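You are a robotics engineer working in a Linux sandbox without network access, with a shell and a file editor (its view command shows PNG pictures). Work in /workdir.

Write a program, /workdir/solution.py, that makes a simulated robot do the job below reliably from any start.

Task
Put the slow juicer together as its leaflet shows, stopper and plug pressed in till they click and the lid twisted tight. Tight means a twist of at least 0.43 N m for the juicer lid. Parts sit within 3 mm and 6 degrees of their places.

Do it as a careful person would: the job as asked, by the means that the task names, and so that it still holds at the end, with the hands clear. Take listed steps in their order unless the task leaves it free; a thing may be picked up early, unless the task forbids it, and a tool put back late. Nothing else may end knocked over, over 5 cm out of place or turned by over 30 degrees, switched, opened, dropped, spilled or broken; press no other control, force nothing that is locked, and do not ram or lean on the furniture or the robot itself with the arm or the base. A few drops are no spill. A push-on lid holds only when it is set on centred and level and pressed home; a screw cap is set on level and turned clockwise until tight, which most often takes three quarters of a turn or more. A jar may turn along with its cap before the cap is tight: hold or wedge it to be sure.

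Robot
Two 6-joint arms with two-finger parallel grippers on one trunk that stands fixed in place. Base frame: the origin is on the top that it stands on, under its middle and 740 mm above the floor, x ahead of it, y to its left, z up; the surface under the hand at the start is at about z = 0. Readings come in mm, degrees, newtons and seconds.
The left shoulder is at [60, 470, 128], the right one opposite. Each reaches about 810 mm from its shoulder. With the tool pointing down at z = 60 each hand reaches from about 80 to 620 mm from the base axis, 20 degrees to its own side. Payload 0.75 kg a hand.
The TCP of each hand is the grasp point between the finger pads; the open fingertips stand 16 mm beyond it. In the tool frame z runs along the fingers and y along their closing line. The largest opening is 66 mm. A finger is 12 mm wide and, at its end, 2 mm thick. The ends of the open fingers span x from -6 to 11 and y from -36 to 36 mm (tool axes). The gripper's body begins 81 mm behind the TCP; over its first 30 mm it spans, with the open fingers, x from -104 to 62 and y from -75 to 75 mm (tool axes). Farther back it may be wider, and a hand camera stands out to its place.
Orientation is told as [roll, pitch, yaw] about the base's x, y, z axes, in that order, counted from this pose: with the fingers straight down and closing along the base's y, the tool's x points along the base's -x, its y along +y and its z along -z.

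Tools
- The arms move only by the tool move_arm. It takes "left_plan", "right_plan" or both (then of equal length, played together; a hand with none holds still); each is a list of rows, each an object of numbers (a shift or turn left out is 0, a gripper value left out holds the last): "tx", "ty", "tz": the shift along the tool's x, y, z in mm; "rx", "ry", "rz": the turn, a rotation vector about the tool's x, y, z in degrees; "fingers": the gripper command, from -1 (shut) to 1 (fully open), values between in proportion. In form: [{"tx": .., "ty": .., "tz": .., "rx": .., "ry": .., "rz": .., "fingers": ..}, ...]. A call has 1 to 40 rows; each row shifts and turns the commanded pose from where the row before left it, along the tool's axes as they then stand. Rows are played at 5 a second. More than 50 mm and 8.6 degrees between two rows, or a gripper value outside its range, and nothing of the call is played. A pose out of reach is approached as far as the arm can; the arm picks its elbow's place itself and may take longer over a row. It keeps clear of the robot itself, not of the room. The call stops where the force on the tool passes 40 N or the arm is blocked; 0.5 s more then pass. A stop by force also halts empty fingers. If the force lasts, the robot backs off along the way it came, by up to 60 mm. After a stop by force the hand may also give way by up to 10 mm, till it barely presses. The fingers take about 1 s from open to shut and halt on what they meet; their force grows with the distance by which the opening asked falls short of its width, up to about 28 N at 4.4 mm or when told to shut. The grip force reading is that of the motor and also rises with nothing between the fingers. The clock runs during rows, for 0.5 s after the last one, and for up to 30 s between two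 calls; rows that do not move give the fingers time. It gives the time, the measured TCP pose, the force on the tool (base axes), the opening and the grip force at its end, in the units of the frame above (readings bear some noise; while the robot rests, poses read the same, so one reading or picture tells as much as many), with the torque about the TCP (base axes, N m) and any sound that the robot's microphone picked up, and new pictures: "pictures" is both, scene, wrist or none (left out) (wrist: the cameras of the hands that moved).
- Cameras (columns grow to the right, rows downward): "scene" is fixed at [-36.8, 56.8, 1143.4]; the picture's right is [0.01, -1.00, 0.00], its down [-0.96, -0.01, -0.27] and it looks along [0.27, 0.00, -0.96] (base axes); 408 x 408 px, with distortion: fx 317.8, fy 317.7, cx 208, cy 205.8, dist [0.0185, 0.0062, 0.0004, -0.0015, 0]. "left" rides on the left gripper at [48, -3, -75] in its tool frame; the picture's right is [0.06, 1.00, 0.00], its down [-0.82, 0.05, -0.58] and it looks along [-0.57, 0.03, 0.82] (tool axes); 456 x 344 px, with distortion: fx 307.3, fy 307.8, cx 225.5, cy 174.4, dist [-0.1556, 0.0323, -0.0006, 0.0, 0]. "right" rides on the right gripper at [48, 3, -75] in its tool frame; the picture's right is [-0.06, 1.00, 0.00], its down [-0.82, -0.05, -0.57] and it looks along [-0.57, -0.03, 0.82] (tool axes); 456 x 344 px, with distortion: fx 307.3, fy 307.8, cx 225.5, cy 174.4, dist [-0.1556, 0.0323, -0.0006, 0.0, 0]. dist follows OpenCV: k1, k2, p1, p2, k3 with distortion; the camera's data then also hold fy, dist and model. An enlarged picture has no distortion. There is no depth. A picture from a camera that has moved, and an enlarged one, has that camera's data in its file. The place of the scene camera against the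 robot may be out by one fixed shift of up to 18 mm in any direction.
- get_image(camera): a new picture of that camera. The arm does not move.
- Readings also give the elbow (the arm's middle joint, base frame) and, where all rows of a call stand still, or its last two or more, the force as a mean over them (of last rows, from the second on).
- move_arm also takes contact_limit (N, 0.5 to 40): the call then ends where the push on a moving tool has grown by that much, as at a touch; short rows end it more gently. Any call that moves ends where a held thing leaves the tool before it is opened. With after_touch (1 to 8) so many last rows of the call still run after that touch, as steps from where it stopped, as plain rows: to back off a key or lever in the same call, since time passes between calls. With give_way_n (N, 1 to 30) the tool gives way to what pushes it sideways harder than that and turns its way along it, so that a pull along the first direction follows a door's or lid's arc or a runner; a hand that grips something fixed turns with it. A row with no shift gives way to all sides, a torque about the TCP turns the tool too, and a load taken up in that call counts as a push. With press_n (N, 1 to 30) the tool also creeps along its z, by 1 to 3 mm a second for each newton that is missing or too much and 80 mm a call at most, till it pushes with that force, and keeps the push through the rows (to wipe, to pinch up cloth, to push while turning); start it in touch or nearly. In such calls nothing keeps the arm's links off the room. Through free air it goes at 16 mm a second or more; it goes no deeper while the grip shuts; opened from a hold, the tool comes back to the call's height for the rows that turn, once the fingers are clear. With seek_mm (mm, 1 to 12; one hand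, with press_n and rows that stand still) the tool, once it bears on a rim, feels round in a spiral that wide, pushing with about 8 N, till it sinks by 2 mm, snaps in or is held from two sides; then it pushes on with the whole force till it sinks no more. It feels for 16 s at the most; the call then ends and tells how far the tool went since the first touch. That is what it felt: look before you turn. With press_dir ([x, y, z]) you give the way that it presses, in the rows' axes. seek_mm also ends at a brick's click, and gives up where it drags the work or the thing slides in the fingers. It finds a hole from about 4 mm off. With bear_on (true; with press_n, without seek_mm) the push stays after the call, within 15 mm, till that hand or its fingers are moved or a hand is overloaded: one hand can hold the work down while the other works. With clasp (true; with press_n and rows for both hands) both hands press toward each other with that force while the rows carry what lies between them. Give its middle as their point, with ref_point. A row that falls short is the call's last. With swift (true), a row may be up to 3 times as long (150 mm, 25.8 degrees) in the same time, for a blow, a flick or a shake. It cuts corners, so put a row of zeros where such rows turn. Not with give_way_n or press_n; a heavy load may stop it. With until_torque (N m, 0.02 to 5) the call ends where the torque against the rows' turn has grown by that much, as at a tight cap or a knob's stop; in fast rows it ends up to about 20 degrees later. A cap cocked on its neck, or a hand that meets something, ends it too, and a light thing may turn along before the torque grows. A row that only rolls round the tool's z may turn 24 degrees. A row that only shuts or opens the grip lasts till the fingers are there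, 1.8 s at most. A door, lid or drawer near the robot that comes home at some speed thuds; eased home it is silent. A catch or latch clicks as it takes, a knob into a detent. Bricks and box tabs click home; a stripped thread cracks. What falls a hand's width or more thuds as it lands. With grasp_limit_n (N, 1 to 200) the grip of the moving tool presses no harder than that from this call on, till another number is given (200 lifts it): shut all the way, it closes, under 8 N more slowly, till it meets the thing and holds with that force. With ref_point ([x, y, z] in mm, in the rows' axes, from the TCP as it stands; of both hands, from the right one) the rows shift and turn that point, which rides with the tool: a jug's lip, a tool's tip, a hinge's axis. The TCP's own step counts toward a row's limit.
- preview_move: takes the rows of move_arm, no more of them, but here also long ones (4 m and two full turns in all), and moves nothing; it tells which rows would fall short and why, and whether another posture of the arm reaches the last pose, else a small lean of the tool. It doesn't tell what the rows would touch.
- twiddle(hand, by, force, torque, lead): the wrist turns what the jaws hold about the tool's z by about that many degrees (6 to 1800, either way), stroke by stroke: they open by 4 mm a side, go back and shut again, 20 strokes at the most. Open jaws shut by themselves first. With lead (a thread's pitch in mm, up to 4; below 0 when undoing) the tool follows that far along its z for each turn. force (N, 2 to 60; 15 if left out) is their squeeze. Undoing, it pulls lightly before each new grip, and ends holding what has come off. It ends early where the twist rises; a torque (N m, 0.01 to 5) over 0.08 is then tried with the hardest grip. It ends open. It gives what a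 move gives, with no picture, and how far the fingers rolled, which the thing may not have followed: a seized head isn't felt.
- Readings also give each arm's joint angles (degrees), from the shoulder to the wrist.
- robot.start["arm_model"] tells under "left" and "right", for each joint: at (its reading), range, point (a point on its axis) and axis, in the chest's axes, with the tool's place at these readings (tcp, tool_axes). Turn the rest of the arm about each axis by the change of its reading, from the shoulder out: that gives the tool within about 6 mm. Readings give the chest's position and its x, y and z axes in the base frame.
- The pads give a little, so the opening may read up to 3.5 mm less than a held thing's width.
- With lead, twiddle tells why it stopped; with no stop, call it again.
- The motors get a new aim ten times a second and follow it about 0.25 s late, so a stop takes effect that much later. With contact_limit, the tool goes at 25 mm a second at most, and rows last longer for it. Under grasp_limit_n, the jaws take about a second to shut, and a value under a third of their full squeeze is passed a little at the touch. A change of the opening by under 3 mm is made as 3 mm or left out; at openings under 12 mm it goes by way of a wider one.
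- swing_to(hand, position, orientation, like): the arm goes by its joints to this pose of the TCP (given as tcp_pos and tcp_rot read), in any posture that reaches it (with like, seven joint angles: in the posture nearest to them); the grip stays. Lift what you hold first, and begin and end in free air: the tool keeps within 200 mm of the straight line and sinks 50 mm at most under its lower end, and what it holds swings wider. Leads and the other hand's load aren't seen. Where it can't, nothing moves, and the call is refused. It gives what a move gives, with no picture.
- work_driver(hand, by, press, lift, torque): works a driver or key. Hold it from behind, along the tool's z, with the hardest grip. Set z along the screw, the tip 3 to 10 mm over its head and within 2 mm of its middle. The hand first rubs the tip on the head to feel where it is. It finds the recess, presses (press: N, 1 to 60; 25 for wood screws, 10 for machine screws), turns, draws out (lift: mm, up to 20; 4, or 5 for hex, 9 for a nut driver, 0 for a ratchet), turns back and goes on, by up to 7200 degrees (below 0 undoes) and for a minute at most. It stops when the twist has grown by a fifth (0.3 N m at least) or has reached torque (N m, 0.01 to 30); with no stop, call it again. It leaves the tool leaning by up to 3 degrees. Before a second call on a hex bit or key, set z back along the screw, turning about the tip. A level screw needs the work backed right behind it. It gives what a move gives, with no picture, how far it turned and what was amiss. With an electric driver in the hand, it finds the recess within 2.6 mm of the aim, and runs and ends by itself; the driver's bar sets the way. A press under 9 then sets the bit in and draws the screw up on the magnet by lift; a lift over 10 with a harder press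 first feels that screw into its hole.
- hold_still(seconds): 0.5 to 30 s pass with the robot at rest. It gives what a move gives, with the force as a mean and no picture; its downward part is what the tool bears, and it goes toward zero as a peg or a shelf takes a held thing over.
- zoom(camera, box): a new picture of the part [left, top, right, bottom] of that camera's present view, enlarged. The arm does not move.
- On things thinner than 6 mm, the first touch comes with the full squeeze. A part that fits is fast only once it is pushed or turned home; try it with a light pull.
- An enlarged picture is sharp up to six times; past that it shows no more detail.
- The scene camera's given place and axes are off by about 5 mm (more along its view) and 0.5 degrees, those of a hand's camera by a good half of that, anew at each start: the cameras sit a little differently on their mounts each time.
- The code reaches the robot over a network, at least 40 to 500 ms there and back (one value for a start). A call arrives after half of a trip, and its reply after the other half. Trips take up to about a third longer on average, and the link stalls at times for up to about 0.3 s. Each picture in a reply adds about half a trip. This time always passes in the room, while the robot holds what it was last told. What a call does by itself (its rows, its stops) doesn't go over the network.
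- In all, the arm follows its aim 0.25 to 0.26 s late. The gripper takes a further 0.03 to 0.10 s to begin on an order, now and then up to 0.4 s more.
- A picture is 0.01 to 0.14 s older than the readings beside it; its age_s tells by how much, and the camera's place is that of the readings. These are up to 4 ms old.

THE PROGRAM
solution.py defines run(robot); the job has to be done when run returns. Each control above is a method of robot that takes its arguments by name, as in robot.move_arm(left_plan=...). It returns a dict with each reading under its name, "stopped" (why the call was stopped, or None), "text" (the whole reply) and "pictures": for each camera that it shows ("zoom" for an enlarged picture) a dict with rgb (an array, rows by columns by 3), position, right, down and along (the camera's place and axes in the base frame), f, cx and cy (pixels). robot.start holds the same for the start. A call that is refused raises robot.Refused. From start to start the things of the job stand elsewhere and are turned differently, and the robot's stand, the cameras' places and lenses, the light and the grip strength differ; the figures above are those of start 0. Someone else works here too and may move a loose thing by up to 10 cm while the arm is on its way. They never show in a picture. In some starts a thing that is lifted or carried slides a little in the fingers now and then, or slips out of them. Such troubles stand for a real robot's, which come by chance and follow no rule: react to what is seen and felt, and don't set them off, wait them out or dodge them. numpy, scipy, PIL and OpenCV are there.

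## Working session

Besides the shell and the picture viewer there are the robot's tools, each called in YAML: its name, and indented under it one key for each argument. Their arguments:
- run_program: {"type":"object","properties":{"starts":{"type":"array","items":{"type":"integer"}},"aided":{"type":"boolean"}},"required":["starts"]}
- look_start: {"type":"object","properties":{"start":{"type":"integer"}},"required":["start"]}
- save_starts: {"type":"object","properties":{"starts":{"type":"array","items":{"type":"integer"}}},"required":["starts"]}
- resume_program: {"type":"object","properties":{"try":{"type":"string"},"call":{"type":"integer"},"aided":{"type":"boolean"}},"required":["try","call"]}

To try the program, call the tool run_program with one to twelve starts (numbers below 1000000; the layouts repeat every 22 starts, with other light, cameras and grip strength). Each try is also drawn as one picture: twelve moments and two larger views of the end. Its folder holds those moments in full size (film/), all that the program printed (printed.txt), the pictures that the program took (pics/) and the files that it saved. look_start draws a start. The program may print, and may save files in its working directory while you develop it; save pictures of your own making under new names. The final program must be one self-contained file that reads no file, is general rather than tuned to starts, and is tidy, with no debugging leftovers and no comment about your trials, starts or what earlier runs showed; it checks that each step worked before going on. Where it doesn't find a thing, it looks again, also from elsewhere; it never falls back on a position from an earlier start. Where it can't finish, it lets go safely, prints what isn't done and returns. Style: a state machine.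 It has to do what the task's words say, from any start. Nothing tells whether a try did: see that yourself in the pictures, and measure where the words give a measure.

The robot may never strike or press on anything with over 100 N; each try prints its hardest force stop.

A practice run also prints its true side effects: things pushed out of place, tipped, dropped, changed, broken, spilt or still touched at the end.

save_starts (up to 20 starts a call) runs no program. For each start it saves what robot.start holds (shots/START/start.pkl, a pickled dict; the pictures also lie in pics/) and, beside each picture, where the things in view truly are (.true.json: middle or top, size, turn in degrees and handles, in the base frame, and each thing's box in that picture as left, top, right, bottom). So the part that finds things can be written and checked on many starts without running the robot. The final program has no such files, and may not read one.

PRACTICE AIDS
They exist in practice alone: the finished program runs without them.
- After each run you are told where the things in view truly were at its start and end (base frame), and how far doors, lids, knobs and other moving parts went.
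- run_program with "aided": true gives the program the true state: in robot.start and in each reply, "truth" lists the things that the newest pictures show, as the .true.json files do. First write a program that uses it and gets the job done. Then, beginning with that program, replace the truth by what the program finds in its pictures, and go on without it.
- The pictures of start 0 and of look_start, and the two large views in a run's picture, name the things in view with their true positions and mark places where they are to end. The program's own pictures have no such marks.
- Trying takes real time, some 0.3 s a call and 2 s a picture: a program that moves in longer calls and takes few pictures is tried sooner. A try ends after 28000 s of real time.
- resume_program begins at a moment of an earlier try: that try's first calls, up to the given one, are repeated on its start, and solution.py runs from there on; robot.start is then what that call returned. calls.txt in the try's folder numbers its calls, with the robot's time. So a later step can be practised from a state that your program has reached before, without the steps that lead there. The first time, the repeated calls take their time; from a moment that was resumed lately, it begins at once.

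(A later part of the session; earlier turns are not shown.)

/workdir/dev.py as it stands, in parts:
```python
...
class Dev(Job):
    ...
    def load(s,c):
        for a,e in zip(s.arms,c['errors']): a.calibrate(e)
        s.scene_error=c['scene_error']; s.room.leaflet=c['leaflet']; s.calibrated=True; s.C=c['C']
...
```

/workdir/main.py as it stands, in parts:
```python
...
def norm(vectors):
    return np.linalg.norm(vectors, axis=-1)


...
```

run_program:
  starts: [19,20,21,200,201,202,215]
  aided: false

```text
start 19: the program ran to its end; ended at 1295 s after 699 calls; force stops 0; side effects: none; picture: runs/054_start19/film.png
truly, at the start (base frame, mm): juicer base middle [320.0, -70.0, 69.0], turned -90.0 degrees; juice cup middle [265.0, -455.0, 35.0], turned 65.0 degrees; pulp cup middle [52.0, -261.0, 35.0], turned 31.0 degrees; foam sieve middle [155.0, -228.0, 12.0], turned -88.0 degrees; juicer drum middle [539.0, 291.0, 25.0], turned -110.0 degrees; shaft seal middle [137.0, -14.0, 5.0], turned -70.0 degrees; wiper cage middle [406.0, -346.0, 28.0], turned -87.0 degrees; juice strainer middle [633.0, -376.0, 33.0], turned 167.0 degrees; juicer auger middle [442.0, -454.0, 35.0], turned 159.0 degrees; feed hopper middle [467.0, -145.0, 18.0], turned -100.0 degrees; food pusher middle [118.0, 207.0, 40.0], turned -145.0 degrees; drip stopper middle [165.0, -61.0, 11.0], turned 62.0 degrees; pulp plug middle [432.0, -15.0, 11.0], turned 83.0 degrees; juicer lid middle [349.0, 209.0, 46.0], turned -94.0 degrees; puzzle slider middle [325.0, 480.0, 14.0], turned -90.0 degrees; puzzle wheel middle [445.0, 535.0, 11.0], turned -90.0 degrees
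truly, at the end (base frame, mm): juicer base middle [320.0, -70.0, 69.0], turned -90.0 degrees; juice cup middle [320.0, 61.0, 47.0], turned 154.0 degrees; pulp cup middle [320.0, -203.0, 47.0], turned -15.0 degrees; foam sieve middle [320.0, 62.0, 80.0], turned -60.0 degrees; juicer drum middle [320.0, -69.0, 130.0], turned -91.0 degrees; feed hopper middle [319.0, -70.0, 243.0], turned -86.0 degrees; food pusher middle [320.0, -70.0, 234.0], turned -175.0 degrees; drip stopper middle [321.0, 9.0, 130.0], turned 16.0 degrees; pulp plug middle [319.0, -148.0, 130.0], turned 106.0 degrees; juicer lid middle [320.0, -69.0, 191.0], turned 55.0 degrees; feeder leaflet middle [429.0, -950.0, 133.0], turned -90.0 degrees; feeder cover middle [150.0, -715.0, 15.0], turned -90.0 degrees; nectar basin middle [150.0, -950.0, 34.0], turned -90.0 degrees; locking bone middle [235.0, 565.0, 11.0], turned -90.0 degrees; puzzle slider middle [325.0, 565.0, 14.0], turned -90.0 degrees; feeder flower middle [120.0, -1100.0, 5.0], turned -56.0 degrees

start 20: the program ran to its end; ended at 1625 s after 849 calls; force stops 0; side effects: none; picture: runs/054_start20/film.png
truly, at the start (base frame, mm): juicer base middle [383.0, -140.0, 69.0], turned -90.0 degrees; juice cup middle [175.0, -162.0, 35.0], turned -152.0 degrees; pulp cup middle [221.0, -498.0, 35.0], turned -18.0 degrees; foam sieve middle [234.0, -310.0, 12.0], turned 23.0 degrees; juicer drum middle [545.0, 251.0, 25.0], turned -163.0 degrees; shaft seal middle [516.0, 7.0, 5.0], turned 31.0 degrees; wiper cage middle [430.0, -388.0, 28.0], turned -90.0 degrees; juice strainer middle [567.0, -462.0, 33.0], turned -14.0 degrees; juicer auger middle [429.0, -493.0, 35.0], turned -72.0 degrees; feed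 hopper middle [525.0, -250.0, 18.0], turned -90.0 degrees; food pusher middle [200.0, 86.0, 40.0], turned 39.0 degrees; drip stopper middle [205.0, -27.0, 11.0], turned 6.0 degrees; pulp plug middle [123.0, -39.0, 11.0], turned -155.0 degrees; juicer lid middle [270.0, 233.0, 46.0], turned 68.0 degrees; puzzle slider middle [375.0, 430.0, 14.0], turned -90.0 degrees; puzzle slider middle [375.0, 515.0, 14.0], turned -90.0 degrees
truly, at the end (base frame, mm): juicer base middle [383.0, -140.0, 69.0], turned -90.0 degrees; juice cup middle [384.0, -8.0, 47.0], turned -122.0 degrees; pulp cup middle [383.0, -272.0, 47.0], turned 41.0 degrees; foam sieve middle [384.0, -8.0, 80.0], turned 43.0 degrees; juicer drum middle [383.0, -140.0, 130.0], turned -92.0 degrees; feed hopper middle [383.0, -140.0, 243.0], turned -60.0 degrees; food pusher middle [382.0, -141.0, 234.0], turned 9.0 degrees; drip stopper middle [385.0, -62.0, 130.0], turned 17.0 degrees; pulp plug middle [381.0, -219.0, 130.0], turned 170.0 degrees; juicer lid middle [383.0, -140.0, 191.0], turned -146.0 degrees; feeder cover middle [200.0, -765.0, 15.0], turned -90.0 degrees; puzzle board middle [360.0, 760.0, 33.0], turned -90.0 degrees; nectar basin middle [200.0, -1000.0, 34.0], turned -90.0 degrees; feeder leaflet middle [478.0, -1000.0, 133.0], turned -90.0 degrees; locking bone middle [285.0, 515.0, 11.0], turned -90.0 degrees
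verify: the juice cup is 1.8 mm beside and -0.7 mm above its place, tilted by 0 degrees
lower: the left arm does not reach there
put_aside: the drum has to be taken anew
lower: the left arm falls short
put_aside: the drum has to be taken anew
grasp: the right arm falls short

start 21: the program ran to its end; ended at 1522 s after 775 calls; force stops 0; side effects: none; picture: runs/054_start21/film.png
truly, at the start (base frame, mm): juicer base middle [345.0, -112.0, 69.0], turned -93.0 degrees; juice cup middle [316.0, -353.0, 35.0], turned -81.0 degrees; pulp cup middle [232.0, -490.0, 35.0], turned -104.0 degrees; foam sieve middle [119.0, -311.0, 12.0], turned -61.0 degrees; juicer drum middle [525.0, 140.0, 25.0], turned -90.0 degrees; shaft seal middle [528.0, -62.0, 5.0], turned -69.0 degrees; wiper cage middle [450.0, -386.0, 28.0], turned -95.0 degrees; juice strainer middle [595.0, -439.0, 33.0], turned -119.0 degrees; juicer auger middle [458.0, -530.0, 35.0], turned 4.0 degrees; feed hopper middle [512.0, -233.0, 18.0], turned -98.0 degrees; food pusher middle [98.0, -116.0, 40.0], turned 132.0 degrees; drip stopper middle [190.0, 97.0, 11.0], turned -113.0 degrees; pulp plug middle [463.0, -31.0, 11.0], turned -12.0 degrees; juicer lid middle [274.0, 219.0, 46.0], turned 63.0 degrees; locking bone middle [285.0, 430.0, 11.0], turned -90.0 degrees; locking bone middle [285.0, 515.0, 11.0], turned -90.0 degrees
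truly, at the end (base frame, mm): juicer base middle [345.0, -112.0, 69.0], turned -93.0 degrees; juice cup middle [350.0, 20.0, 47.0], turned 8.0 degrees; pulp cup middle [340.0, -244.0, 47.0], turned -47.0 degrees; foam sieve middle [351.0, 20.0, 80.0], turned -31.0 degrees; juicer drum middle [345.0, -112.0, 130.0], turned -94.0 degrees; feed hopper middle [344.0, -113.0, 243.0], turned -71.0 degrees; food pusher middle [344.0, -113.0, 234.0], turned 100.0 degrees; drip stopper middle [350.0, -35.0, 130.0], turned -103.0 degrees; pulp plug middle [339.0, -191.0, 130.0], turned 54.0 degrees; juicer lid middle [345.0, -112.0, 191.0], turned 73.0 degrees; feeder cover middle [200.0, -765.0, 15.0], turned -90.0 degrees; nectar basin middle [200.0, -1000.0, 34.0], turned -90.0 degrees; feeder leaflet middle [478.0, -1000.0, 133.0], turned -90.0 degrees; locking bone middle [285.0, 515.0, 11.0], turned -90.0 degrees; puzzle slider middle [375.0, 515.0, 14.0], turned -90.0 degrees
verify: the seal is 1.1 mm beside and 1.6 mm above its place, tilted by 7 degrees
grasp: the strainer is not where it was

start 200: the program ran to its end; ended at 1257 s after 671 calls; force stops 0; side effects: none; picture: runs/054_start200/film.png
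truly, at the start (base frame, mm): juicer base middle [370.0, -70.0, 69.0], turned -90.0 degrees; juice cup middle [185.0, -383.0, 35.0], turned 1.0 degrees; pulp cup middle [291.0, -330.0, 35.0], turned 14.0 degrees; foam sieve middle [221.0, -174.0, 12.0], turned -157.0 degrees; juicer drum middle [525.0, 190.0, 25.0], turned -90.0 degrees; shaft seal middle [518.0, -45.0, 5.0], turned -54.0 degrees; wiper cage middle [457.0, -325.0, 28.0], turned -94.0 degrees; juice strainer middle [636.0, -415.0, 33.0], turned 118.0 degrees; juicer auger middle [493.0, -447.0, 35.0], turned -176.0 degrees; feed hopper middle [525.0, -200.0, 18.0], turned -90.0 degrees; food pusher middle [104.0, 69.0, 40.0], turned -53.0 degrees; drip stopper middle [498.0, -106.0, 11.0], turned 148.0 degrees; pulp plug middle [237.0, -11.0, 11.0], turned -87.0 degrees; juicer lid middle [346.0, 214.0, 46.0], turned 169.0 degrees; locking bone middle [285.0, 480.0, 11.0], turned -90.0 degrees; puzzle slider middle [375.0, 480.0, 14.0], turned -90.0 degrees
truly, at the end (base frame, mm): juicer base middle [370.0, -70.0, 69.0], turned -90.0 degrees; juice cup middle [369.0, 62.0, 47.0], turned 92.0 degrees; pulp cup middle [371.0, -202.0, 47.0], turned 14.0 degrees; foam sieve middle [369.0, 61.0, 80.0], turned -136.0 degrees; juicer drum middle [370.0, -70.0, 130.0], turned -91.0 degrees; feed hopper middle [370.0, -70.0, 243.0], turned -74.0 degrees; food pusher middle [369.0, -71.0, 234.0], turned -128.0 degrees; drip stopper middle [372.0, 8.0, 130.0], turned 119.0 degrees; pulp plug middle [368.0, -149.0, 130.0], turned -120.0 degrees; juicer lid middle [370.0, -70.0, 191.0], turned -135.0 degrees; feeder cover middle [200.0, -715.0, 15.0], turned -90.0 degrees; nectar basin middle [200.0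, -950.0, 34.0], turned -90.0 degrees; feeder leaflet middle [479.0, -950.0, 133.0], turned -90.0 degrees
verify: the plug is 0.9 mm beside and 5.7 mm above its place, tilted by 1 degrees
verify: the seal is 0.7 mm beside and 0.9 mm above its place, tilted by 5 degrees

start 201: the program ran to its end; ended at 1380 s after 773 calls; force stops 0; side effects: none; picture: runs/054_start201/film.png
truly, at the start (base frame, mm): juicer base middle [320.0, -70.0, 69.0], turned -90.0 degrees; juice cup middle [240.0, -371.0, 35.0], turned -180.0 degrees; pulp cup middle [206.0, -481.0, 35.0], turned 88.0 degrees; foam sieve middle [105.0, -225.0, 12.0], turned -63.0 degrees; juicer drum middle [475.0, 190.0, 25.0], turned -90.0 degrees; shaft seal middle [118.0, -92.0, 5.0], turned 66.0 degrees; wiper cage middle [424.0, -326.0, 28.0], turned 3.0 degrees; juice strainer middle [575.0, -385.0, 33.0], turned -132.0 degrees; juicer auger middle [402.0, -435.0, 35.0], turned 162.0 degrees; feed hopper middle [467.0, -201.0, 18.0], turned -84.0 degrees; food pusher middle [187.0, -2.0, 40.0], turned 159.0 degrees; drip stopper middle [360.0, 177.0, 11.0], turned 73.0 degrees; pulp plug middle [107.0, -341.0, 11.0], turned -76.0 degrees; juicer lid middle [140.0, 125.0, 46.0], turned -99.0 degrees; puzzle slider middle [325.0, 480.0, 14.0], turned -90.0 degrees; locking bone middle [235.0, 480.0, 11.0], turned -90.0 degrees
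truly, at the end (base frame, mm): juicer base middle [320.0, -70.0, 69.0], turned -90.0 degrees; juice cup middle [318.0, 63.0, 47.0], turned -111.0 degrees; pulp cup middle [320.0, -202.0, 47.0], turned 132.0 degrees; foam sieve middle [319.0, 63.0, 80.0], turned -49.0 degrees; juicer drum middle [320.0, -69.0, 130.0], turned -91.0 degrees; feed hopper middle [320.0, -70.0, 243.0], turned -56.0 degrees; food pusher middle [320.0, -70.0, 234.0], turned 149.0 degrees; drip stopper middle [322.0, 9.0, 130.0], turned 44.0 degrees; pulp plug middle [318.0, -148.0, 130.0], turned -62.0 degrees; juicer lid middle [320.0, -69.0, 191.0], turned 78.0 degrees; feeder leaflet middle [429.0, -950.0, 133.0], turned -90.0 degrees; feeder cover middle [150.0, -715.0, 15.0], turned -90.0 degrees; nectar basin middle [150.0, -950.0, 34.0], turned -90.0 degrees
verify: the sieve doesn't show in its place
grasp: the right arm stopped in row 7 (right hand): the held thing left the tool; the commanded pose is now the measured one
approach: the pusher is not where it was

start 202: the program ran to its end; ended at 1646 s after 821 calls; force stops 0; side effects: none; picture: runs/054_start202/film.png
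truly, at the start (base frame, mm): juicer base middle [289.0, -67.0, 69.0], turned -87.0 degrees; juice cup middle [140.0, -271.0, 35.0], turned -119.0 degrees; pulp cup middle [340.0, -497.0, 35.0], turned 97.0 degrees; foam sieve middle [119.0, -164.0, 12.0], turned 83.0 degrees; juicer drum middle [454.0, 179.0, 25.0], turned -89.0 degrees; shaft seal middle [163.0, -9.0, 5.0], turned 30.0 degrees; wiper cage middle [320.0, -349.0, 28.0], turned -144.0 degrees; juice strainer middle [613.0, -373.0, 33.0], turned -140.0 degrees; juicer auger middle [475.0, -465.0, 35.0], turned -180.0 degrees; feed hopper middle [471.0, -191.0, 18.0], turned -91.0 degrees; food pusher middle [107.0, 53.0, 40.0], turned -22.0 degrees; drip stopper middle [409.0, -12.0, 11.0], turned 149.0 degrees; pulp plug middle [487.0, 20.0, 11.0], turned 94.0 degrees; juicer lid middle [191.0, 239.0, 46.0], turned -87.0 degrees; juicer leaflet middle [634.0, -70.0, 133.0], turned -90.0 degrees; feeder cover middle [150.0, -715.0, 15.0], turned -90.0 degrees
truly, at the end (base frame, mm): juicer base middle [289.0, -67.0, 69.0], turned -87.0 degrees; juice cup middle [282.0, 65.0, 47.0], turned -101.0 degrees; pulp cup middle [294.0, -200.0, 47.0], turned 158.0 degrees; foam sieve middle [283.0, 65.0, 80.0], turned 101.0 degrees; juicer drum middle [289.0, -67.0, 130.0], turned -89.0 degrees; feed hopper middle [289.0, -67.0, 243.0], turned -58.0 degrees; food pusher middle [289.0, -68.0, 234.0], turned -64.0 degrees; drip stopper middle [287.0, 11.0, 130.0], turned -171.0 degrees; pulp plug middle [291.0, -146.0, 130.0], turned 140.0 degrees; juicer lid middle [289.0, -67.0, 191.0], turned 136.0 degrees; feeder leaflet middle [429.0, -950.0, 133.0], turned -90.0 degrees; feeder cover middle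 [150.0, -715.0, 15.0], turned -90.0 degrees; nectar basin middle [150.0, -950.0, 34.0], turned -90.0 degrees; locking bone middle [235.0, 565.0, 11.0], turned -90.0 degrees; puzzle slider middle [325.0, 565.0, 14.0], turned -90.0 degrees; wheel knob middle [465.0, 660.0, 11.0], turned -90.0 degrees
approach: the drum is not where it was
click: the stopper doesn't click
grasp: the right arm stopped in row 8 (right hand): the held thing left the tool; the commanded pose is now the measured one

start 215: the program ran to its end; ended at 1223 s after 671 calls; force stops 0; side effects: none; picture: runs/054_start215/film.png
truly, at the start (base frame, mm): juicer base middle [356.0, -147.0, 69.0], turned -90.0 degrees; juice cup middle [247.0, -438.0, 35.0], turned -58.0 degrees; pulp cup middle [349.0, -564.0, 35.0], turned 67.0 degrees; foam sieve middle [195.0, -285.0, 12.0], turned 75.0 degrees; juicer drum middle [515.0, 86.0, 25.0], turned -92.0 degrees; shaft seal middle [529.0, -215.0, 5.0], turned 41.0 degrees; wiper cage middle [408.0, -431.0, 28.0], turned -165.0 degrees; juice strainer middle [588.0, -446.0, 33.0], turned -90.0 degrees; juicer auger middle [581.0, -547.0, 35.0], turned -112.0 degrees; feed hopper middle [525.0, -300.0, 18.0], turned -90.0 degrees; food pusher middle [149.0, -96.0, 40.0], turned -167.0 degrees; drip stopper middle [227.0, -206.0, 11.0], turned 68.0 degrees; pulp plug middle [212.0, 78.0, 11.0], turned -31.0 degrees; juicer lid middle [310.0, 219.0, 46.0], turned -103.0 degrees; puzzle slider middle [375.0, 465.0, 14.0], turned -90.0 degrees; puzzle slider middle [375.0, 380.0, 14.0], turned -90.0 degrees
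truly, at the end (base frame, mm): juicer base middle [356.0, -147.0, 69.0], turned -90.0 degrees; juice cup middle [354.0, -15.0, 47.0], turned -12.0 degrees; pulp cup middle [357.0, -279.0, 47.0], turned 131.0 degrees; foam sieve middle [354.0, -14.0, 80.0], turned 106.0 degrees; juicer drum middle [356.0, -147.0, 130.0], turned -91.0 degrees; feed hopper middle [355.0, -147.0, 243.0], turned -15.0 degrees; food pusher middle [355.0, -147.0, 234.0], turned 164.0 degrees; drip stopper middle [357.0, -69.0, 130.0], turned 143.0 degrees; pulp plug middle [354.0, -226.0, 130.0], turned -16.0 degrees; juicer lid middle [356.0, -147.0, 191.0], turned 12.0 degrees; feeder cover middle [200.0, -815.0, 15.0], turned -90.0 degrees; puzzle board middle [360.0, 710.0, 33.0], turned -90.0 degrees; hiding cup middle [515.0, 740.0, 21.0], turned -90.0 degrees; nectar basin middle [200.0, -1050.0, 34.0], turned -90.0 degrees; feeder leaflet middle [478.0, -1050.0, 133.0], turned -90.0 degrees
```

```bash
cd /workdir && cp main.py good/sol_054.py && ls runs/054_start19 runs/054_start19/film; ls runs/054_start19/pics | wc -l; tail -30 runs/054_start19/calls.txt | cut -c1-220; cat mont.py | head -20
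```

```text
runs/054_start19:
calls.txt
film
film.png
pics
printed.txt
solution.py

runs/054_start19/film:
00_0s.png
01_63s.png
02_98s.png
03_167s.png
04_240s.png
05_332s.png
06_412s.png
07_565s.png
08_775s.png
09_1017s.png
10_1129s.png
11_1295s.png
228
670 1233.5 s move_arm
671 1234.8 s move_arm
672 1236.1 s move_arm
673 1237.4 s move_arm
674 1238.7 s move_arm
675 1240.0 s move_arm
676 1241.4 s move_arm
677 1242.6 s move_arm
678 1244.0 s move_arm
679 1245.3 s move_arm
680 1246.6 s move_arm
681 1248.0 s move_arm
682 1249.3 s move_arm
683 1250.6 s move_arm
684 1251.9 s move_arm
685 1253.2 s move_arm
686 1254.5 s move_arm
687 1255.8 s move_arm
688 1257.1 s move_arm
689 1258.2 s move_arm
690 1260.3 s move_arm
691 1262.7 s move_arm
692 1264.1 s move_arm
693 1264.3 s get_image
694 1269.7 s move_arm
695 1269.9 s get_image
696 1277.8 s move_arm
697 1286.2 s move_arm
698 1286.3 s get_image
699 1294.7 s move_arm
import sys,cv2,numpy as np
def mont(files,out,cols=3,scale=1.0,label=True):
    ims=[]
    for f in files:
        im=cv2.imread(f) if isinstance(f,str) else f
        im=cv2.resize(im,None,fx=scale,fy=scale,interpolation=cv2.INTER_CUBIC if scale>1 else cv2.INTER_AREA)
        if label and isinstance(f,str): cv2.putText(im,'/'.join(f.split('/')[-3:])[-34:],(2,12),0,0.4,(0,255,255),1)
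        ims.append(im)
    h=max(i.shape[0] for i in ims); w=max(i.shape[1] for i in ims)
    rows=(len(ims)+cols-1)//cols
    M=np.zeros((rows*h,cols*w,3),np.uint8)
    for k,i in enumerate(ims):
        M[k//cols*h:k//cols*h+i.shape[0],k%cols*w:k%cols*w+i.shape[1]]=i
    cv2.imwrite(out,M)
if __name__=='__main__':
    mont(sys.argv[4:],sys.argv[1],int(sys.argv[2]),float(sys.argv[3]))
```

View /workdir/runs/054_start20/film.png

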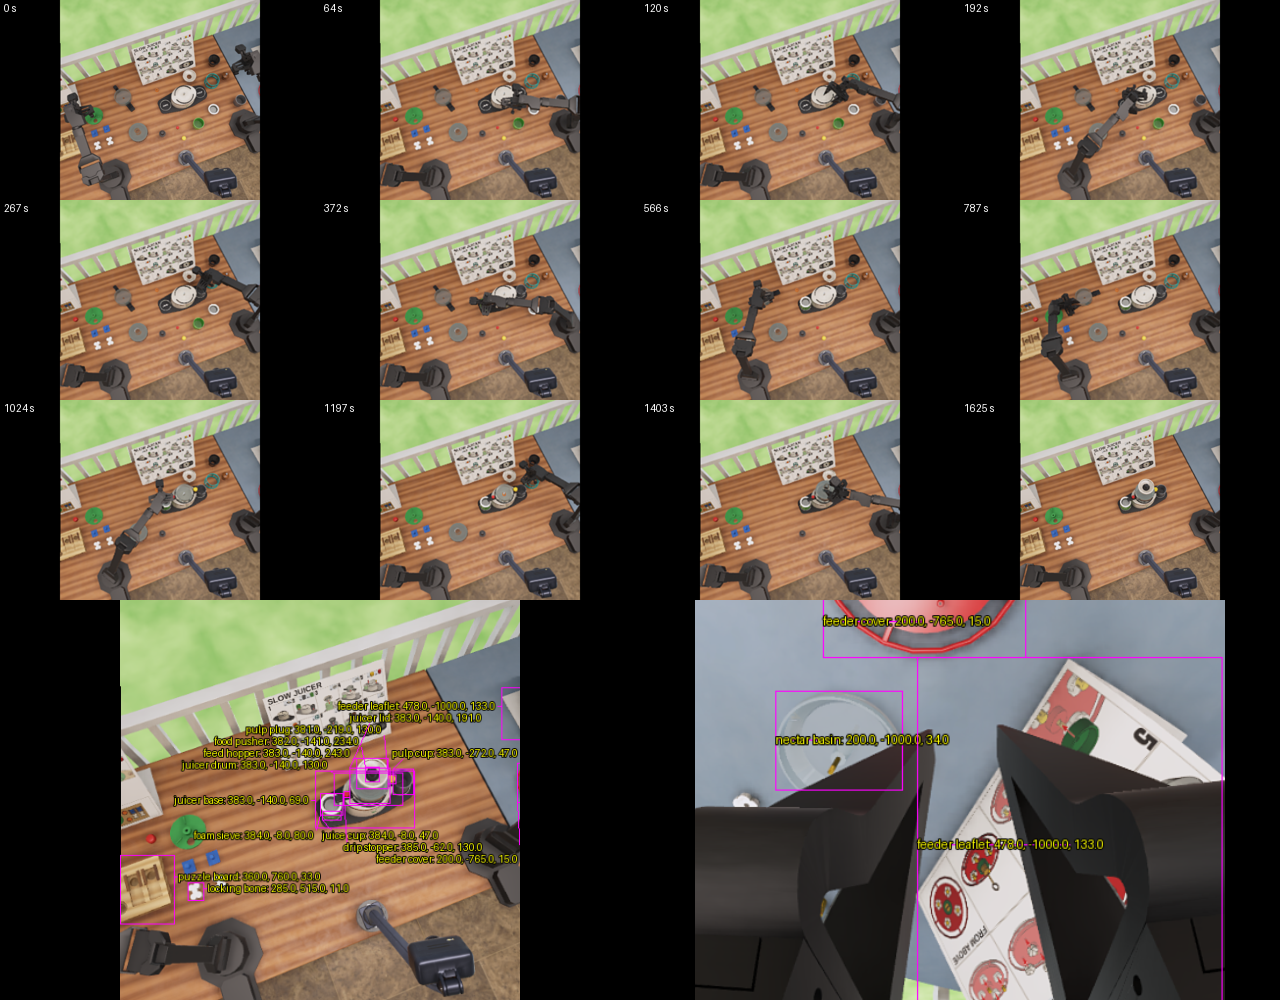

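run_program:
  starts: [203,204,205,206,207,220,221]
  aided: false

```text
start 203: the program ran to its end; ended at 1472 s after 728 calls; force stops 0; side effects: none; picture: runs/055_start203/film.png
truly, at the start (base frame, mm): juicer base middle [285.0, -52.0, 69.0], turned -93.0 degrees; juice cup middle [261.0, -330.0, 35.0], turned -107.0 degrees; pulp cup middle [242.0, -459.0, 35.0], turned 1.0 degrees; foam sieve middle [75.0, -294.0, 12.0], turned 123.0 degrees; juicer drum middle [460.0, 116.0, 25.0], turned -84.0 degrees; shaft seal middle [445.0, -127.0, 5.0], turned -67.0 degrees; wiper cage middle [387.0, -355.0, 28.0], turned -90.0 degrees; juice strainer middle [525.0, -365.0, 33.0], turned 171.0 degrees; juicer auger middle [353.0, -486.0, 35.0], turned 125.0 degrees; feed hopper middle [455.0, -229.0, 18.0], turned -95.0 degrees; food pusher middle [104.0, 128.0, 40.0], turned -88.0 degrees; drip stopper middle [120.0, -31.0, 11.0], turned 37.0 degrees; pulp plug middle [83.0, -102.0, 11.0], turned -142.0 degrees; juicer lid middle [235.0, 268.0, 46.0], turned -169.0 degrees; puzzle slider middle [325.0, 480.0, 14.0], turned -90.0 degrees; locking bone middle [235.0, 480.0, 11.0], turned -90.0 degrees
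truly, at the end (base frame, mm): juicer base middle [285.0, -52.0, 69.0], turned -93.0 degrees; juice cup middle [291.0, 80.0, 47.0], turned -51.0 degrees; pulp cup middle [278.0, -184.0, 47.0], turned 58.0 degrees; foam sieve middle [291.0, 80.0, 80.0], turned 133.0 degrees; juicer drum middle [285.0, -52.0, 130.0], turned -94.0 degrees; wiper cage middle [284.0, -53.0, 138.0], turned -50.0 degrees; juice strainer middle [285.0, -52.0, 143.0], turned -153.0 degrees; juicer auger middle [284.0, -52.0, 155.0], turned 140.0 degrees; feed hopper middle [284.0, -52.0, 243.0], turned -69.0 degrees; food pusher middle [284.0, -53.0, 234.0], turned -90.0 degrees; drip stopper middle [290.0, 26.0, 130.0], turned 93.0 degrees; pulp plug middle [279.0, -131.0, 130.0], turned -150.0 degrees; juicer lid middle [285.0, -52.0, 191.0], turned -31.0 degrees; feeder leaflet middle [429.0, -950.0, 133.0], turned -90.0 degrees; feeder cover middle [150.0, -715.0, 15.0], turned -90.0 degrees; nectar basin middle [150.0, -950.0, 34.0], turned -90.0 degrees
carry: the left arm stopped in row 5 (left hand): the held thing left the tool; the commanded pose is now the measured one
carry: the lid doesn't show in the fingers
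carry: the lid doesn't show in the fingers
carry: the lid doesn't show in the fingers
put_aside: the lid has to be taken anew

start 204: the program ran to its end; ended at 1268 s after 660 calls; force stops 0; side effects: none; picture: runs/055_start204/film.png
truly, at the start (base frame, mm): juicer base middle [308.0, -78.0, 69.0], turned -95.0 degrees; juice cup middle [243.0, -341.0, 35.0], turned -164.0 degrees; pulp cup middle [266.0, -469.0, 35.0], turned -45.0 degrees; foam sieve middle [73.0, -282.0, 12.0], turned 161.0 degrees; juicer drum middle [452.0, 251.0, 25.0], turned -89.0 degrees; shaft seal middle [168.0, 23.0, 5.0], turned 114.0 degrees; wiper cage middle [380.0, -338.0, 28.0], turned -90.0 degrees; juice strainer middle [582.0, -395.0, 33.0], turned 74.0 degrees; juicer auger middle [457.0, -447.0, 35.0], turned 132.0 degrees; feed hopper middle [463.0, -217.0, 18.0], turned -88.0 degrees; food pusher middle [461.0, -81.0, 40.0], turned -88.0 degrees; drip stopper middle [115.0, -6.0, 11.0], turned 151.0 degrees; pulp plug middle [77.0, -107.0, 11.0], turned 120.0 degrees; juicer lid middle [231.0, 205.0, 46.0], turned 80.0 degrees; puzzle slider middle [325.0, 480.0, 14.0], turned -90.0 degrees; locking bone middle [235.0, 480.0, 11.0], turned -90.0 degrees
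truly, at the end (base frame, mm): juicer base middle [308.0, -78.0, 69.0], turned -95.0 degrees; juice cup middle [319.0, 53.0, 47.0], turned -108.0 degrees; pulp cup middle [298.0, -211.0, 47.0], turned -4.0 degrees; foam sieve middle [320.0, 53.0, 80.0], turned 162.0 degrees; juicer drum middle [308.0, -79.0, 130.0], turned -96.0 degrees; feed hopper middle [308.0, -79.0, 243.0], turned -62.0 degrees; food pusher middle [308.0, -79.0, 234.0], turned -153.0 degrees; drip stopper middle [316.0, -1.0, 130.0], turned -171.0 degrees; pulp plug middle [300.0, -157.0, 130.0], turned 115.0 degrees; juicer lid middle [308.0, -79.0, 191.0], turned -124.0 degrees; feeder leaflet middle [429.0, -950.0, 133.0], turned -90.0 degrees; feeder cover middle [150.0, -715.0, 15.0], turned -90.0 degrees; nectar basin middle [150.0, -950.0, 34.0], turned -90.0 degrees; locking bone middle [235.0, 565.0, 11.0], turned -90.0 degrees; puzzle slider middle [325.0, 565.0, 14.0], turned -90.0 degrees; feeder flower middle [120.0, -1100.0, 5.0], turned -56.0 degrees
verify: the pusher is 4.0 mm beside and 1.8 mm above its place, tilted by 1 degrees

start 205: the program ran to its end; ended at 1304 s after 756 calls; force stops 0; side effects: none; picture: runs/055_start205/film.png
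truly, at the start (base frame, mm): juicer base middle [348.0, -46.0, 69.0], turned -87.0 degrees; juice cup middle [297.0, -338.0, 35.0], turned -91.0 degrees; pulp cup middle [313.0, -457.0, 35.0], turned -117.0 degrees; foam sieve middle [108.0, -203.0, 12.0], turned 71.0 degrees; juicer drum middle [515.0, 170.0, 25.0], turned -87.0 degrees; shaft seal middle [128.0, 64.0, 5.0], turned -92.0 degrees; wiper cage middle [478.0, -370.0, 28.0], turned -91.0 degrees; juice strainer middle [521.0, -48.0, 33.0], turned 21.0 degrees; juicer auger middle [618.0, -402.0, 35.0], turned 68.0 degrees; feed hopper middle [515.0, -206.0, 18.0], turned -76.0 degrees; food pusher middle [203.0, 36.0, 40.0], turned 2.0 degrees; drip stopper middle [231.0, -187.0, 11.0], turned -174.0 degrees; pulp plug middle [226.0, 107.0, 11.0], turned -62.0 degrees; juicer lid middle [343.0, 314.0, 46.0], turned 128.0 degrees; juicer leaflet middle [688.0, -57.0, 133.0], turned -90.0 degrees
truly, at the end (base frame, mm): juicer base middle [348.0, -46.0, 69.0], turned -87.0 degrees; juice cup middle [340.0, 85.0, 47.0], turned -87.0 degrees; pulp cup middle [355.0, -178.0, 47.0], turned -61.0 degrees; foam sieve middle [340.0, 85.0, 80.0], turned 37.0 degrees; juicer drum middle [348.0, -46.0, 130.0], turned -88.0 degrees; juice strainer middle [348.0, -46.0, 143.0], turned 70.0 degrees; feed hopper middle [348.0, -46.0, 243.0], turned -58.0 degrees; food pusher middle [347.0, -46.0, 234.0], turned -10.0 degrees; drip stopper middle [345.0, 32.0, 130.0], turned 174.0 degrees; pulp plug middle [351.0, -125.0, 130.0], turned 170.0 degrees; juicer lid middle [348.0, -46.0, 191.0], turned -116.0 degrees; puzzle board middle [360.0, 810.0, 33.0], turned -90.0 degrees; feeder cover middle [200.0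, -715.0, 15.0], turned -90.0 degrees; nectar basin middle [200.0, -950.0, 34.0], turned -90.0 degrees; feeder leaflet middle [479.0, -950.0, 133.0], turned -90.0 degrees; locking bone middle [285.0, 565.0, 11.0], turned -90.0 degrees
grasp: the pulp cup is not where it was
verify: the juice cup is 2.9 mm beside and -0.9 mm above its place, tilted by 0 degrees
verify: the seal is 0.8 mm beside and 1.4 mm above its place, tilted by 5 degrees

start 206: the program ran to its end; ended at 1330 s after 682 calls; force stops 0; side effects: none; picture: runs/055_start206/film.png
truly, at the start (base frame, mm): juicer base middle [320.0, -70.0, 69.0], turned -90.0 degrees; juice cup middle [228.0, -385.0, 35.0], turned 12.0 degrees; pulp cup middle [264.0, -513.0, 35.0], turned 75.0 degrees; foam sieve middle [161.0, -211.0, 12.0], turned -107.0 degrees; juicer drum middle [475.0, 190.0, 25.0], turned -90.0 degrees; shaft seal middle [156.0, -124.0, 5.0], turned -175.0 degrees; wiper cage middle [354.0, -339.0, 28.0], turned -94.0 degrees; juice strainer middle [571.0, -400.0, 33.0], turned -117.0 degrees; juicer auger middle [404.0, -457.0, 35.0], turned 69.0 degrees; feed hopper middle [467.0, -40.0, 18.0], turned -77.0 degrees; food pusher middle [183.0, 13.0, 40.0], turned 69.0 degrees; drip stopper middle [212.0, -76.0, 11.0], turned 16.0 degrees; pulp plug middle [127.0, -343.0, 11.0], turned -26.0 degrees; juicer lid middle [136.0, 165.0, 46.0], turned -91.0 degrees; puzzle slider middle [325.0, 480.0, 14.0], turned -90.0 degrees; puzzle wheel middle [445.0, 535.0, 11.0], turned -90.0 degrees
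truly, at the end (base frame, mm): juicer base middle [320.0, -70.0, 69.0], turned -90.0 degrees; juice cup middle [319.0, 62.0, 47.0], turned 71.0 degrees; pulp cup middle [321.0, -202.0, 47.0], turned 134.0 degrees; foam sieve middle [320.0, 62.0, 80.0], turned -75.0 degrees; juicer drum middle [320.0, -70.0, 130.0], turned -91.0 degrees; feed hopper middle [320.0, -70.0, 243.0], turned -61.0 degrees; food pusher middle [319.0, -70.0, 234.0], turned 73.0 degrees; drip stopper middle [322.0, 8.0, 130.0], turned -76.0 degrees; juicer lid middle [320.0, -70.0, 191.0], turned 67.0 degrees; feeder leaflet middle [429.0, -950.0, 133.0], turned -90.0 degrees; feeder cover middle [150.0, -715.0, 15.0], turned -90.0 degrees; nectar basin middle [150.0, -950.0, 34.0], turned -90.0 degrees; feeder flower middle [120.0, -1100.0, 5.0], turned -56.0 degrees

start 207: the program ran to its end; ended at 1288 s after 714 calls; force stops 0; side effects: none; picture: runs/055_start207/film.png
truly, at the start (base frame, mm): juicer base middle [361.0, -65.0, 69.0], turned -90.0 degrees; juice cup middle [268.0, -417.0, 35.0], turned -94.0 degrees; pulp cup middle [516.0, -340.0, 35.0], turned -160.0 degrees; foam sieve middle [217.0, -182.0, 12.0], turned 110.0 degrees; juicer drum middle [521.0, 203.0, 25.0], turned -90.0 degrees; shaft seal middle [228.0, -43.0, 5.0], turned -127.0 degrees; wiper cage middle [490.0, -500.0, 28.0], turned -118.0 degrees; juice strainer middle [649.0, -371.0, 33.0], turned 163.0 degrees; juicer auger middle [290.0, -328.0, 35.0], turned -88.0 degrees; feed hopper middle [514.0, -227.0, 18.0], turned -92.0 degrees; food pusher middle [307.0, 162.0, 40.0], turned -153.0 degrees; drip stopper middle [155.0, 61.0, 11.0], turned -20.0 degrees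; pulp plug middle [245.0, 94.0, 11.0], turned 129.0 degrees; juicer lid middle [357.0, 317.0, 46.0], turned 116.0 degrees; puzzle slider middle [375.0, 480.0, 14.0], turned -90.0 degrees; puzzle slider middle [375.0, 565.0, 14.0], turned -90.0 degrees
truly, at the end (base frame, mm): juicer base middle [361.0, -65.0, 69.0], turned -90.0 degrees; juice cup middle [360.0, 66.0, 47.0], turned -65.0 degrees; pulp cup middle [362.0, -198.0, 47.0], turned -117.0 degrees; foam sieve middle [359.0, 66.0, 80.0], turned 151.0 degrees; juicer drum middle [361.0, -66.0, 130.0], turned -91.0 degrees; feed hopper middle [360.0, -66.0, 243.0], turned 42.0 degrees; food pusher middle [360.0, -66.0, 234.0], turned -168.0 degrees; drip stopper middle [362.0, 12.0, 130.0], turned 7.0 degrees; pulp plug middle [360.0, -145.0, 130.0], turned -170.0 degrees; juicer lid middle [361.0, -66.0, 191.0], turned -114.0 degrees; puzzle board middle [360.0, 810.0, 33.0], turned -90.0 degrees; feeder cover middle [200.0, -715.0, 15.0], turned -90.0 degrees; nectar basin middle [200.0, -950.0, 34.0], turned -90.0 degrees; feeder leaflet middle [479.0, -950.0, 133.0], turned -90.0 degrees; hiding cup middle [515.0, 840.0, 21.0], turned -90.0 degrees; locking bone middle [285.0, 565.0, 11.0], turned -90.0 degrees
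approach: the pulp cup is not where it was
verify: the seal is 0.7 mm beside and 0.5 mm above its place, tilted by 5 degrees

start 220: the program ran to its end; ended at 1312 s after 718 calls; force stops 0; side effects: none; picture: runs/055_start220/film.png
truly, at the start (base frame, mm): juicer base middle [320.0, -70.0, 69.0], turned -90.0 degrees; juice cup middle [201.0, -329.0, 35.0], turned 66.0 degrees; pulp cup middle [373.0, -517.0, 35.0], turned -116.0 degrees; foam sieve middle [182.0, 53.0, 12.0], turned 157.0 degrees; juicer drum middle [475.0, 190.0, 25.0], turned -90.0 degrees; shaft seal middle [165.0, -175.0, 5.0], turned 178.0 degrees; wiper cage middle [381.0, -342.0, 28.0], turned -76.0 degrees; juice strainer middle [469.0, -19.0, 33.0], turned -74.0 degrees; juicer auger middle [530.0, -404.0, 35.0], turned 69.0 degrees; feed hopper middle [469.0, -199.0, 18.0], turned -90.0 degrees; food pusher middle [142.0, -114.0, 40.0], turned 36.0 degrees; drip stopper middle [136.0, 168.0, 11.0], turned 76.0 degrees; pulp plug middle [163.0, -227.0, 11.0], turned 69.0 degrees; juicer lid middle [327.0, 261.0, 46.0], turned -6.0 degrees; puzzle wheel middle [445.0, 535.0, 11.0], turned -90.0 degrees; puzzle slider middle [325.0, 565.0, 14.0], turned -90.0 degrees
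truly, at the end (base frame, mm): juicer base middle [320.0, -70.0, 69.0], turned -90.0 degrees; juice cup middle [321.0, 61.0, 47.0], turned 123.0 degrees; pulp cup middle [320.0, -202.0, 47.0], turned -58.0 degrees; foam sieve middle [322.0, 61.0, 80.0], turned 171.0 degrees; juicer drum middle [320.0, -70.0, 130.0], turned -91.0 degrees; juice strainer middle [321.0, -70.0, 143.0], turned -76.0 degrees; feed hopper middle [320.0, -70.0, 243.0], turned -76.0 degrees; food pusher middle [320.0, -70.0, 234.0], turned 25.0 degrees; drip stopper middle [322.0, 8.0, 130.0], turned 59.0 degrees; pulp plug middle [319.0, -149.0, 130.0], turned 77.0 degrees; juicer lid middle [320.0, -70.0, 191.0], turned 147.0 degrees; feeder leaflet middle [429.0, -950.0, 133.0], turned -90.0 degrees; feeder cover middle [150.0, -715.0, 15.0], turned -90.0 degrees; nectar basin middle [150.0, -950.0, 34.0], turned -90.0 degrees
inspect: the seal is not where it seemed to be

start 221: the program ran to its end; ended at 1390 s after 672 calls; force stops 0; side effects: none; picture: runs/055_start221/film.png
truly, at the start (base frame, mm): juicer base middle [320.0, -70.0, 69.0], turned -90.0 degrees; juice cup middle [257.0, -351.0, 35.0], turned -74.0 degrees; pulp cup middle [257.0, -463.0, 35.0], turned 127.0 degrees; foam sieve middle [186.0, -211.0, 12.0], turned -83.0 degrees; juicer drum middle [475.0, 190.0, 25.0], turned -90.0 degrees; shaft seal middle [49.0, 126.0, 5.0], turned -8.0 degrees; wiper cage middle [423.0, -332.0, 28.0], turned -77.0 degrees; juice strainer middle [585.0, -383.0, 33.0], turned 179.0 degrees; juicer auger middle [529.0, -491.0, 35.0], turned 78.0 degrees; feed hopper middle [465.0, -131.0, 18.0], turned -85.0 degrees; food pusher middle [172.0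, 96.0, 40.0], turned -153.0 degrees; drip stopper middle [192.0, -138.0, 11.0], turned -83.0 degrees; pulp plug middle [80.0, -243.0, 11.0], turned 125.0 degrees; juicer lid middle [275.0, 244.0, 46.0], turned -86.0 degrees; puzzle slider middle [325.0, 480.0, 14.0], turned -90.0 degrees; locking bone middle [235.0, 480.0, 11.0], turned -90.0 degrees
truly, at the end (base frame, mm): juicer base middle [320.0, -70.0, 69.0], turned -90.0 degrees; juice cup middle [319.0, 62.0, 47.0], turned -13.0 degrees; pulp cup middle [321.0, -203.0, 47.0], turned 175.0 degrees; foam sieve middle [320.0, 62.0, 80.0], turned -59.0 degrees; juicer drum middle [320.0, -69.0, 130.0], turned -91.0 degrees; feed hopper middle [320.0, -70.0, 243.0], turned -68.0 degrees; food pusher middle [320.0, -70.0, 234.0], turned -167.0 degrees; drip stopper middle [322.0, 9.0, 130.0], turned 18.0 degrees; pulp plug middle [318.0, -148.0, 130.0], turned 122.0 degrees; juicer lid middle [320.0, -69.0, 191.0], turned 105.0 degrees; puzzle board middle [310.0, 810.0, 33.0], turned -90.0 degrees; feeder leaflet middle [429.0, -950.0, 133.0], turned -90.0 degrees; feeder cover middle [150.0, -715.0, 15.0], turned -90.0 degrees; nectar basin middle [150.0, -950.0, 34.0], turned -90.0 degrees; locking bone middle [235.0, 565.0, 11.0], turned -90.0 degrees; wheel knob middle [465.0, 660.0, 11.0], turned -90.0 degrees
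carry: the left arm stopped in row 5 (left hand): the held thing left the tool; the commanded pose is now the measured one
```

```bash
cd /workdir && cmp solution.py good/sol_054.py && echo same
for d in runs/054_* runs/055_*; do echo "$d $(ls $d/pics | grep -c png) $(cat $d/printed.txt | wc -l)"; done; ls runs/055_start220/pics | grep png | tr '\n' ' '; cat runs/055_start220/printed.txt; cat $(ls runs/055_start220/pics/*.json | sed -n 50p)
```

```text
same
runs/054_start19 114 0
runs/054_start20 149 6
runs/054_start200 111 2
runs/054_start201 143 3
runs/054_start202 142 3
runs/054_start21 127 2
runs/054_start215 137 0
runs/055_start203 144 5
runs/055_start204 139 1
runs/055_start205 127 3
runs/055_start206 140 0
runs/055_start207 121 2
runs/055_start220 167 1
runs/055_start221 121 1
000_left.png 000_right.png 000_scene.png 007_scene.png 008_zoom.png 009_zoom.png 010_zoom.png 011_zoom.png 012_zoom.png 013_zoom.png 014_scene.png 015_zoom.png 016_zoom.png 017_zoom.png 018_zoom.png 019_zoom.png 020_zoom.png 021_scene.png 022_zoom.png 023_zoom.png 024_zoom.png 025_zoom.png 026_zoom.png 027_zoom.png 030_right.png 033_right.png 036_right.png 040_right.png 043_right.png 046_right.png 049_right.png 053_right.png 056_right.png 058_right.png 063_left.png 065_left.png 068_left.png 072_left.png 075_left.png 077_left.png 080_left.png 084_left.png 086_left.png 089_left.png 091_scene.png 092_zoom.png 093_zoom.png 094_zoom.png 095_zoom.png 096_zoom.png 097_zoom.png 098_scene.png 099_zoom.png 100_zoom.png 101_zoom.png 102_zoom.png 103_zoom.png 104_zoom.png 105_scene.png 106_zoom.png 107_zoom.png 108_zoom.png 109_zoom.png 110_zoom.png 111_zoom.png 114_right.png 119_right.png 128_right.png 130_right.png 147_right.png 149_right.png 155_right.png 162_right.png 165_right.png 186_right.png 191_left.png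 198_left.png 204_left.png 207_left.png 222_left.png 225_left.png 230_left.png 238_left.png 241_left.png 268_left.png 270_left.png 275_left.png 283_left.png 285_left.png 309_left.png 312_right.png 318_right.png 325_right.png 327_right.png 341_right.png 355_right.png 359_left.png 362_right.png 364_right.png 367_right.png 371_scene.png 372_zoom.png 373_zoom.png 374_zoom.png 375_zoom.png 376_zoom.png 377_zoom.png 378_scene.png 379_zoom.png 380_zoom.png 381_zoom.png 382_zoom.png 383_zoom.png 384_zoom.png 385_scene.png 386_zoom.png 387_zoom.png 388_zoom.png 389_zoom.png 390_zoom.png 391_zoom.png 393_right.png 395_right.png 397_right.png 400_right.png 402_right.png 407_right.png 413_right.png 415_right.png 434_right.png 458_right.png 460_right.png 465_right.png 471_right.png 473_right.png 504_right.png 506_right.png 512_right.png 517_right.png 519_right.png 544_right.png 547_right.png 552_right.png 559_right.png 561_right.png 591_right.png 594_left.png 599_left.png 607_left.png 609_left.png 628_left.png 670_right.png 672_right.png 677_right.png 683_right.png 685_right.png 702_right.png 704_right.png 706_right.png 708_right.png 710_right.png 716_right.png 724_right.png 726_right.png 759_right.png 762_right.png 765_left.png inspect: the seal is not where it seemed to be
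{"position": [-300.2, 512.7, 804.5], "right": [-0.6969, -0.7171, 0.0], "down": [-0.4639, 0.4509, -0.7626], "along": [0.5469, -0.5315, -0.6469], "f": 1250.6, "cx": 360.9, "cy": 269.0, "age_s": 0.087}
```

```bash
cd /workdir && cat > tmp/hid.py <<'EOF'
import sys,glob,json,cv2,numpy as np
B={19:(320,-70),20:(383,-140),21:(345,-112),200:(370,-70),201:(320,-70),202:(289,-67),215:(356,-147),203:(285,-52),204:(308,-78),205:(348,-46),206:(320,-70),207:(361,-65),220:(320,-70),221:(320,-70)}
def strip(d,b,n=7):
    fs=sorted(f for f in glob.glob(d+'/pics/*.png') if 'left' in f or 'right' in f); out=[]; prev=None
    for f in fs:
        j=json.load(open(f[:-4]+'.json')); p=np.array([*b,135])-j['position']
        c=np.array([p@j['right'],p@j['down'],p@j['along']]); uv=c[:2]/c[2]*j['f']+(j['cx'],j['cy'])
        near=c[2]>0 and np.linalg.norm(p[:2])<170 and j['position'][2]>190
        if not near and prev: out.append(prev)
        prev=(f,uv,c[2]) if near else None
    tiles=[]
    for f,uv,z in out[-n:]:
        im=cv2.imread(f); r=int(min(230,307*85/z)); im=cv2.copyMakeBorder(im,600,600,600,600,0); u,v=(np.clip(uv,-300,700)+600).astype(int)
        t=cv2.resize(im[v-r:v+r,u-r:u+r],(180,180),interpolation=cv2.INTER_AREA); cv2.putText(t,d.split('start')[1]+':'+f.split('/')[-1][:5],(2,12),0,.4,(0,255,255),1); tiles.append(t)
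    return np.hstack([np.zeros((180,180,3),np.uint8)]*(n-len(tiles))+tiles)
if __name__=='__main__':
  for r in sys.argv[1:]:
    cv2.imwrite('tmp/hid_%s.png'%r,np.vstack([strip(d,B[int(d.split('start')[1])],8) for d in sorted(glob.glob('runs/%s_*'%r))]))
EOF
python tmp/hid.py 054 055
```

```text
(no output)
```

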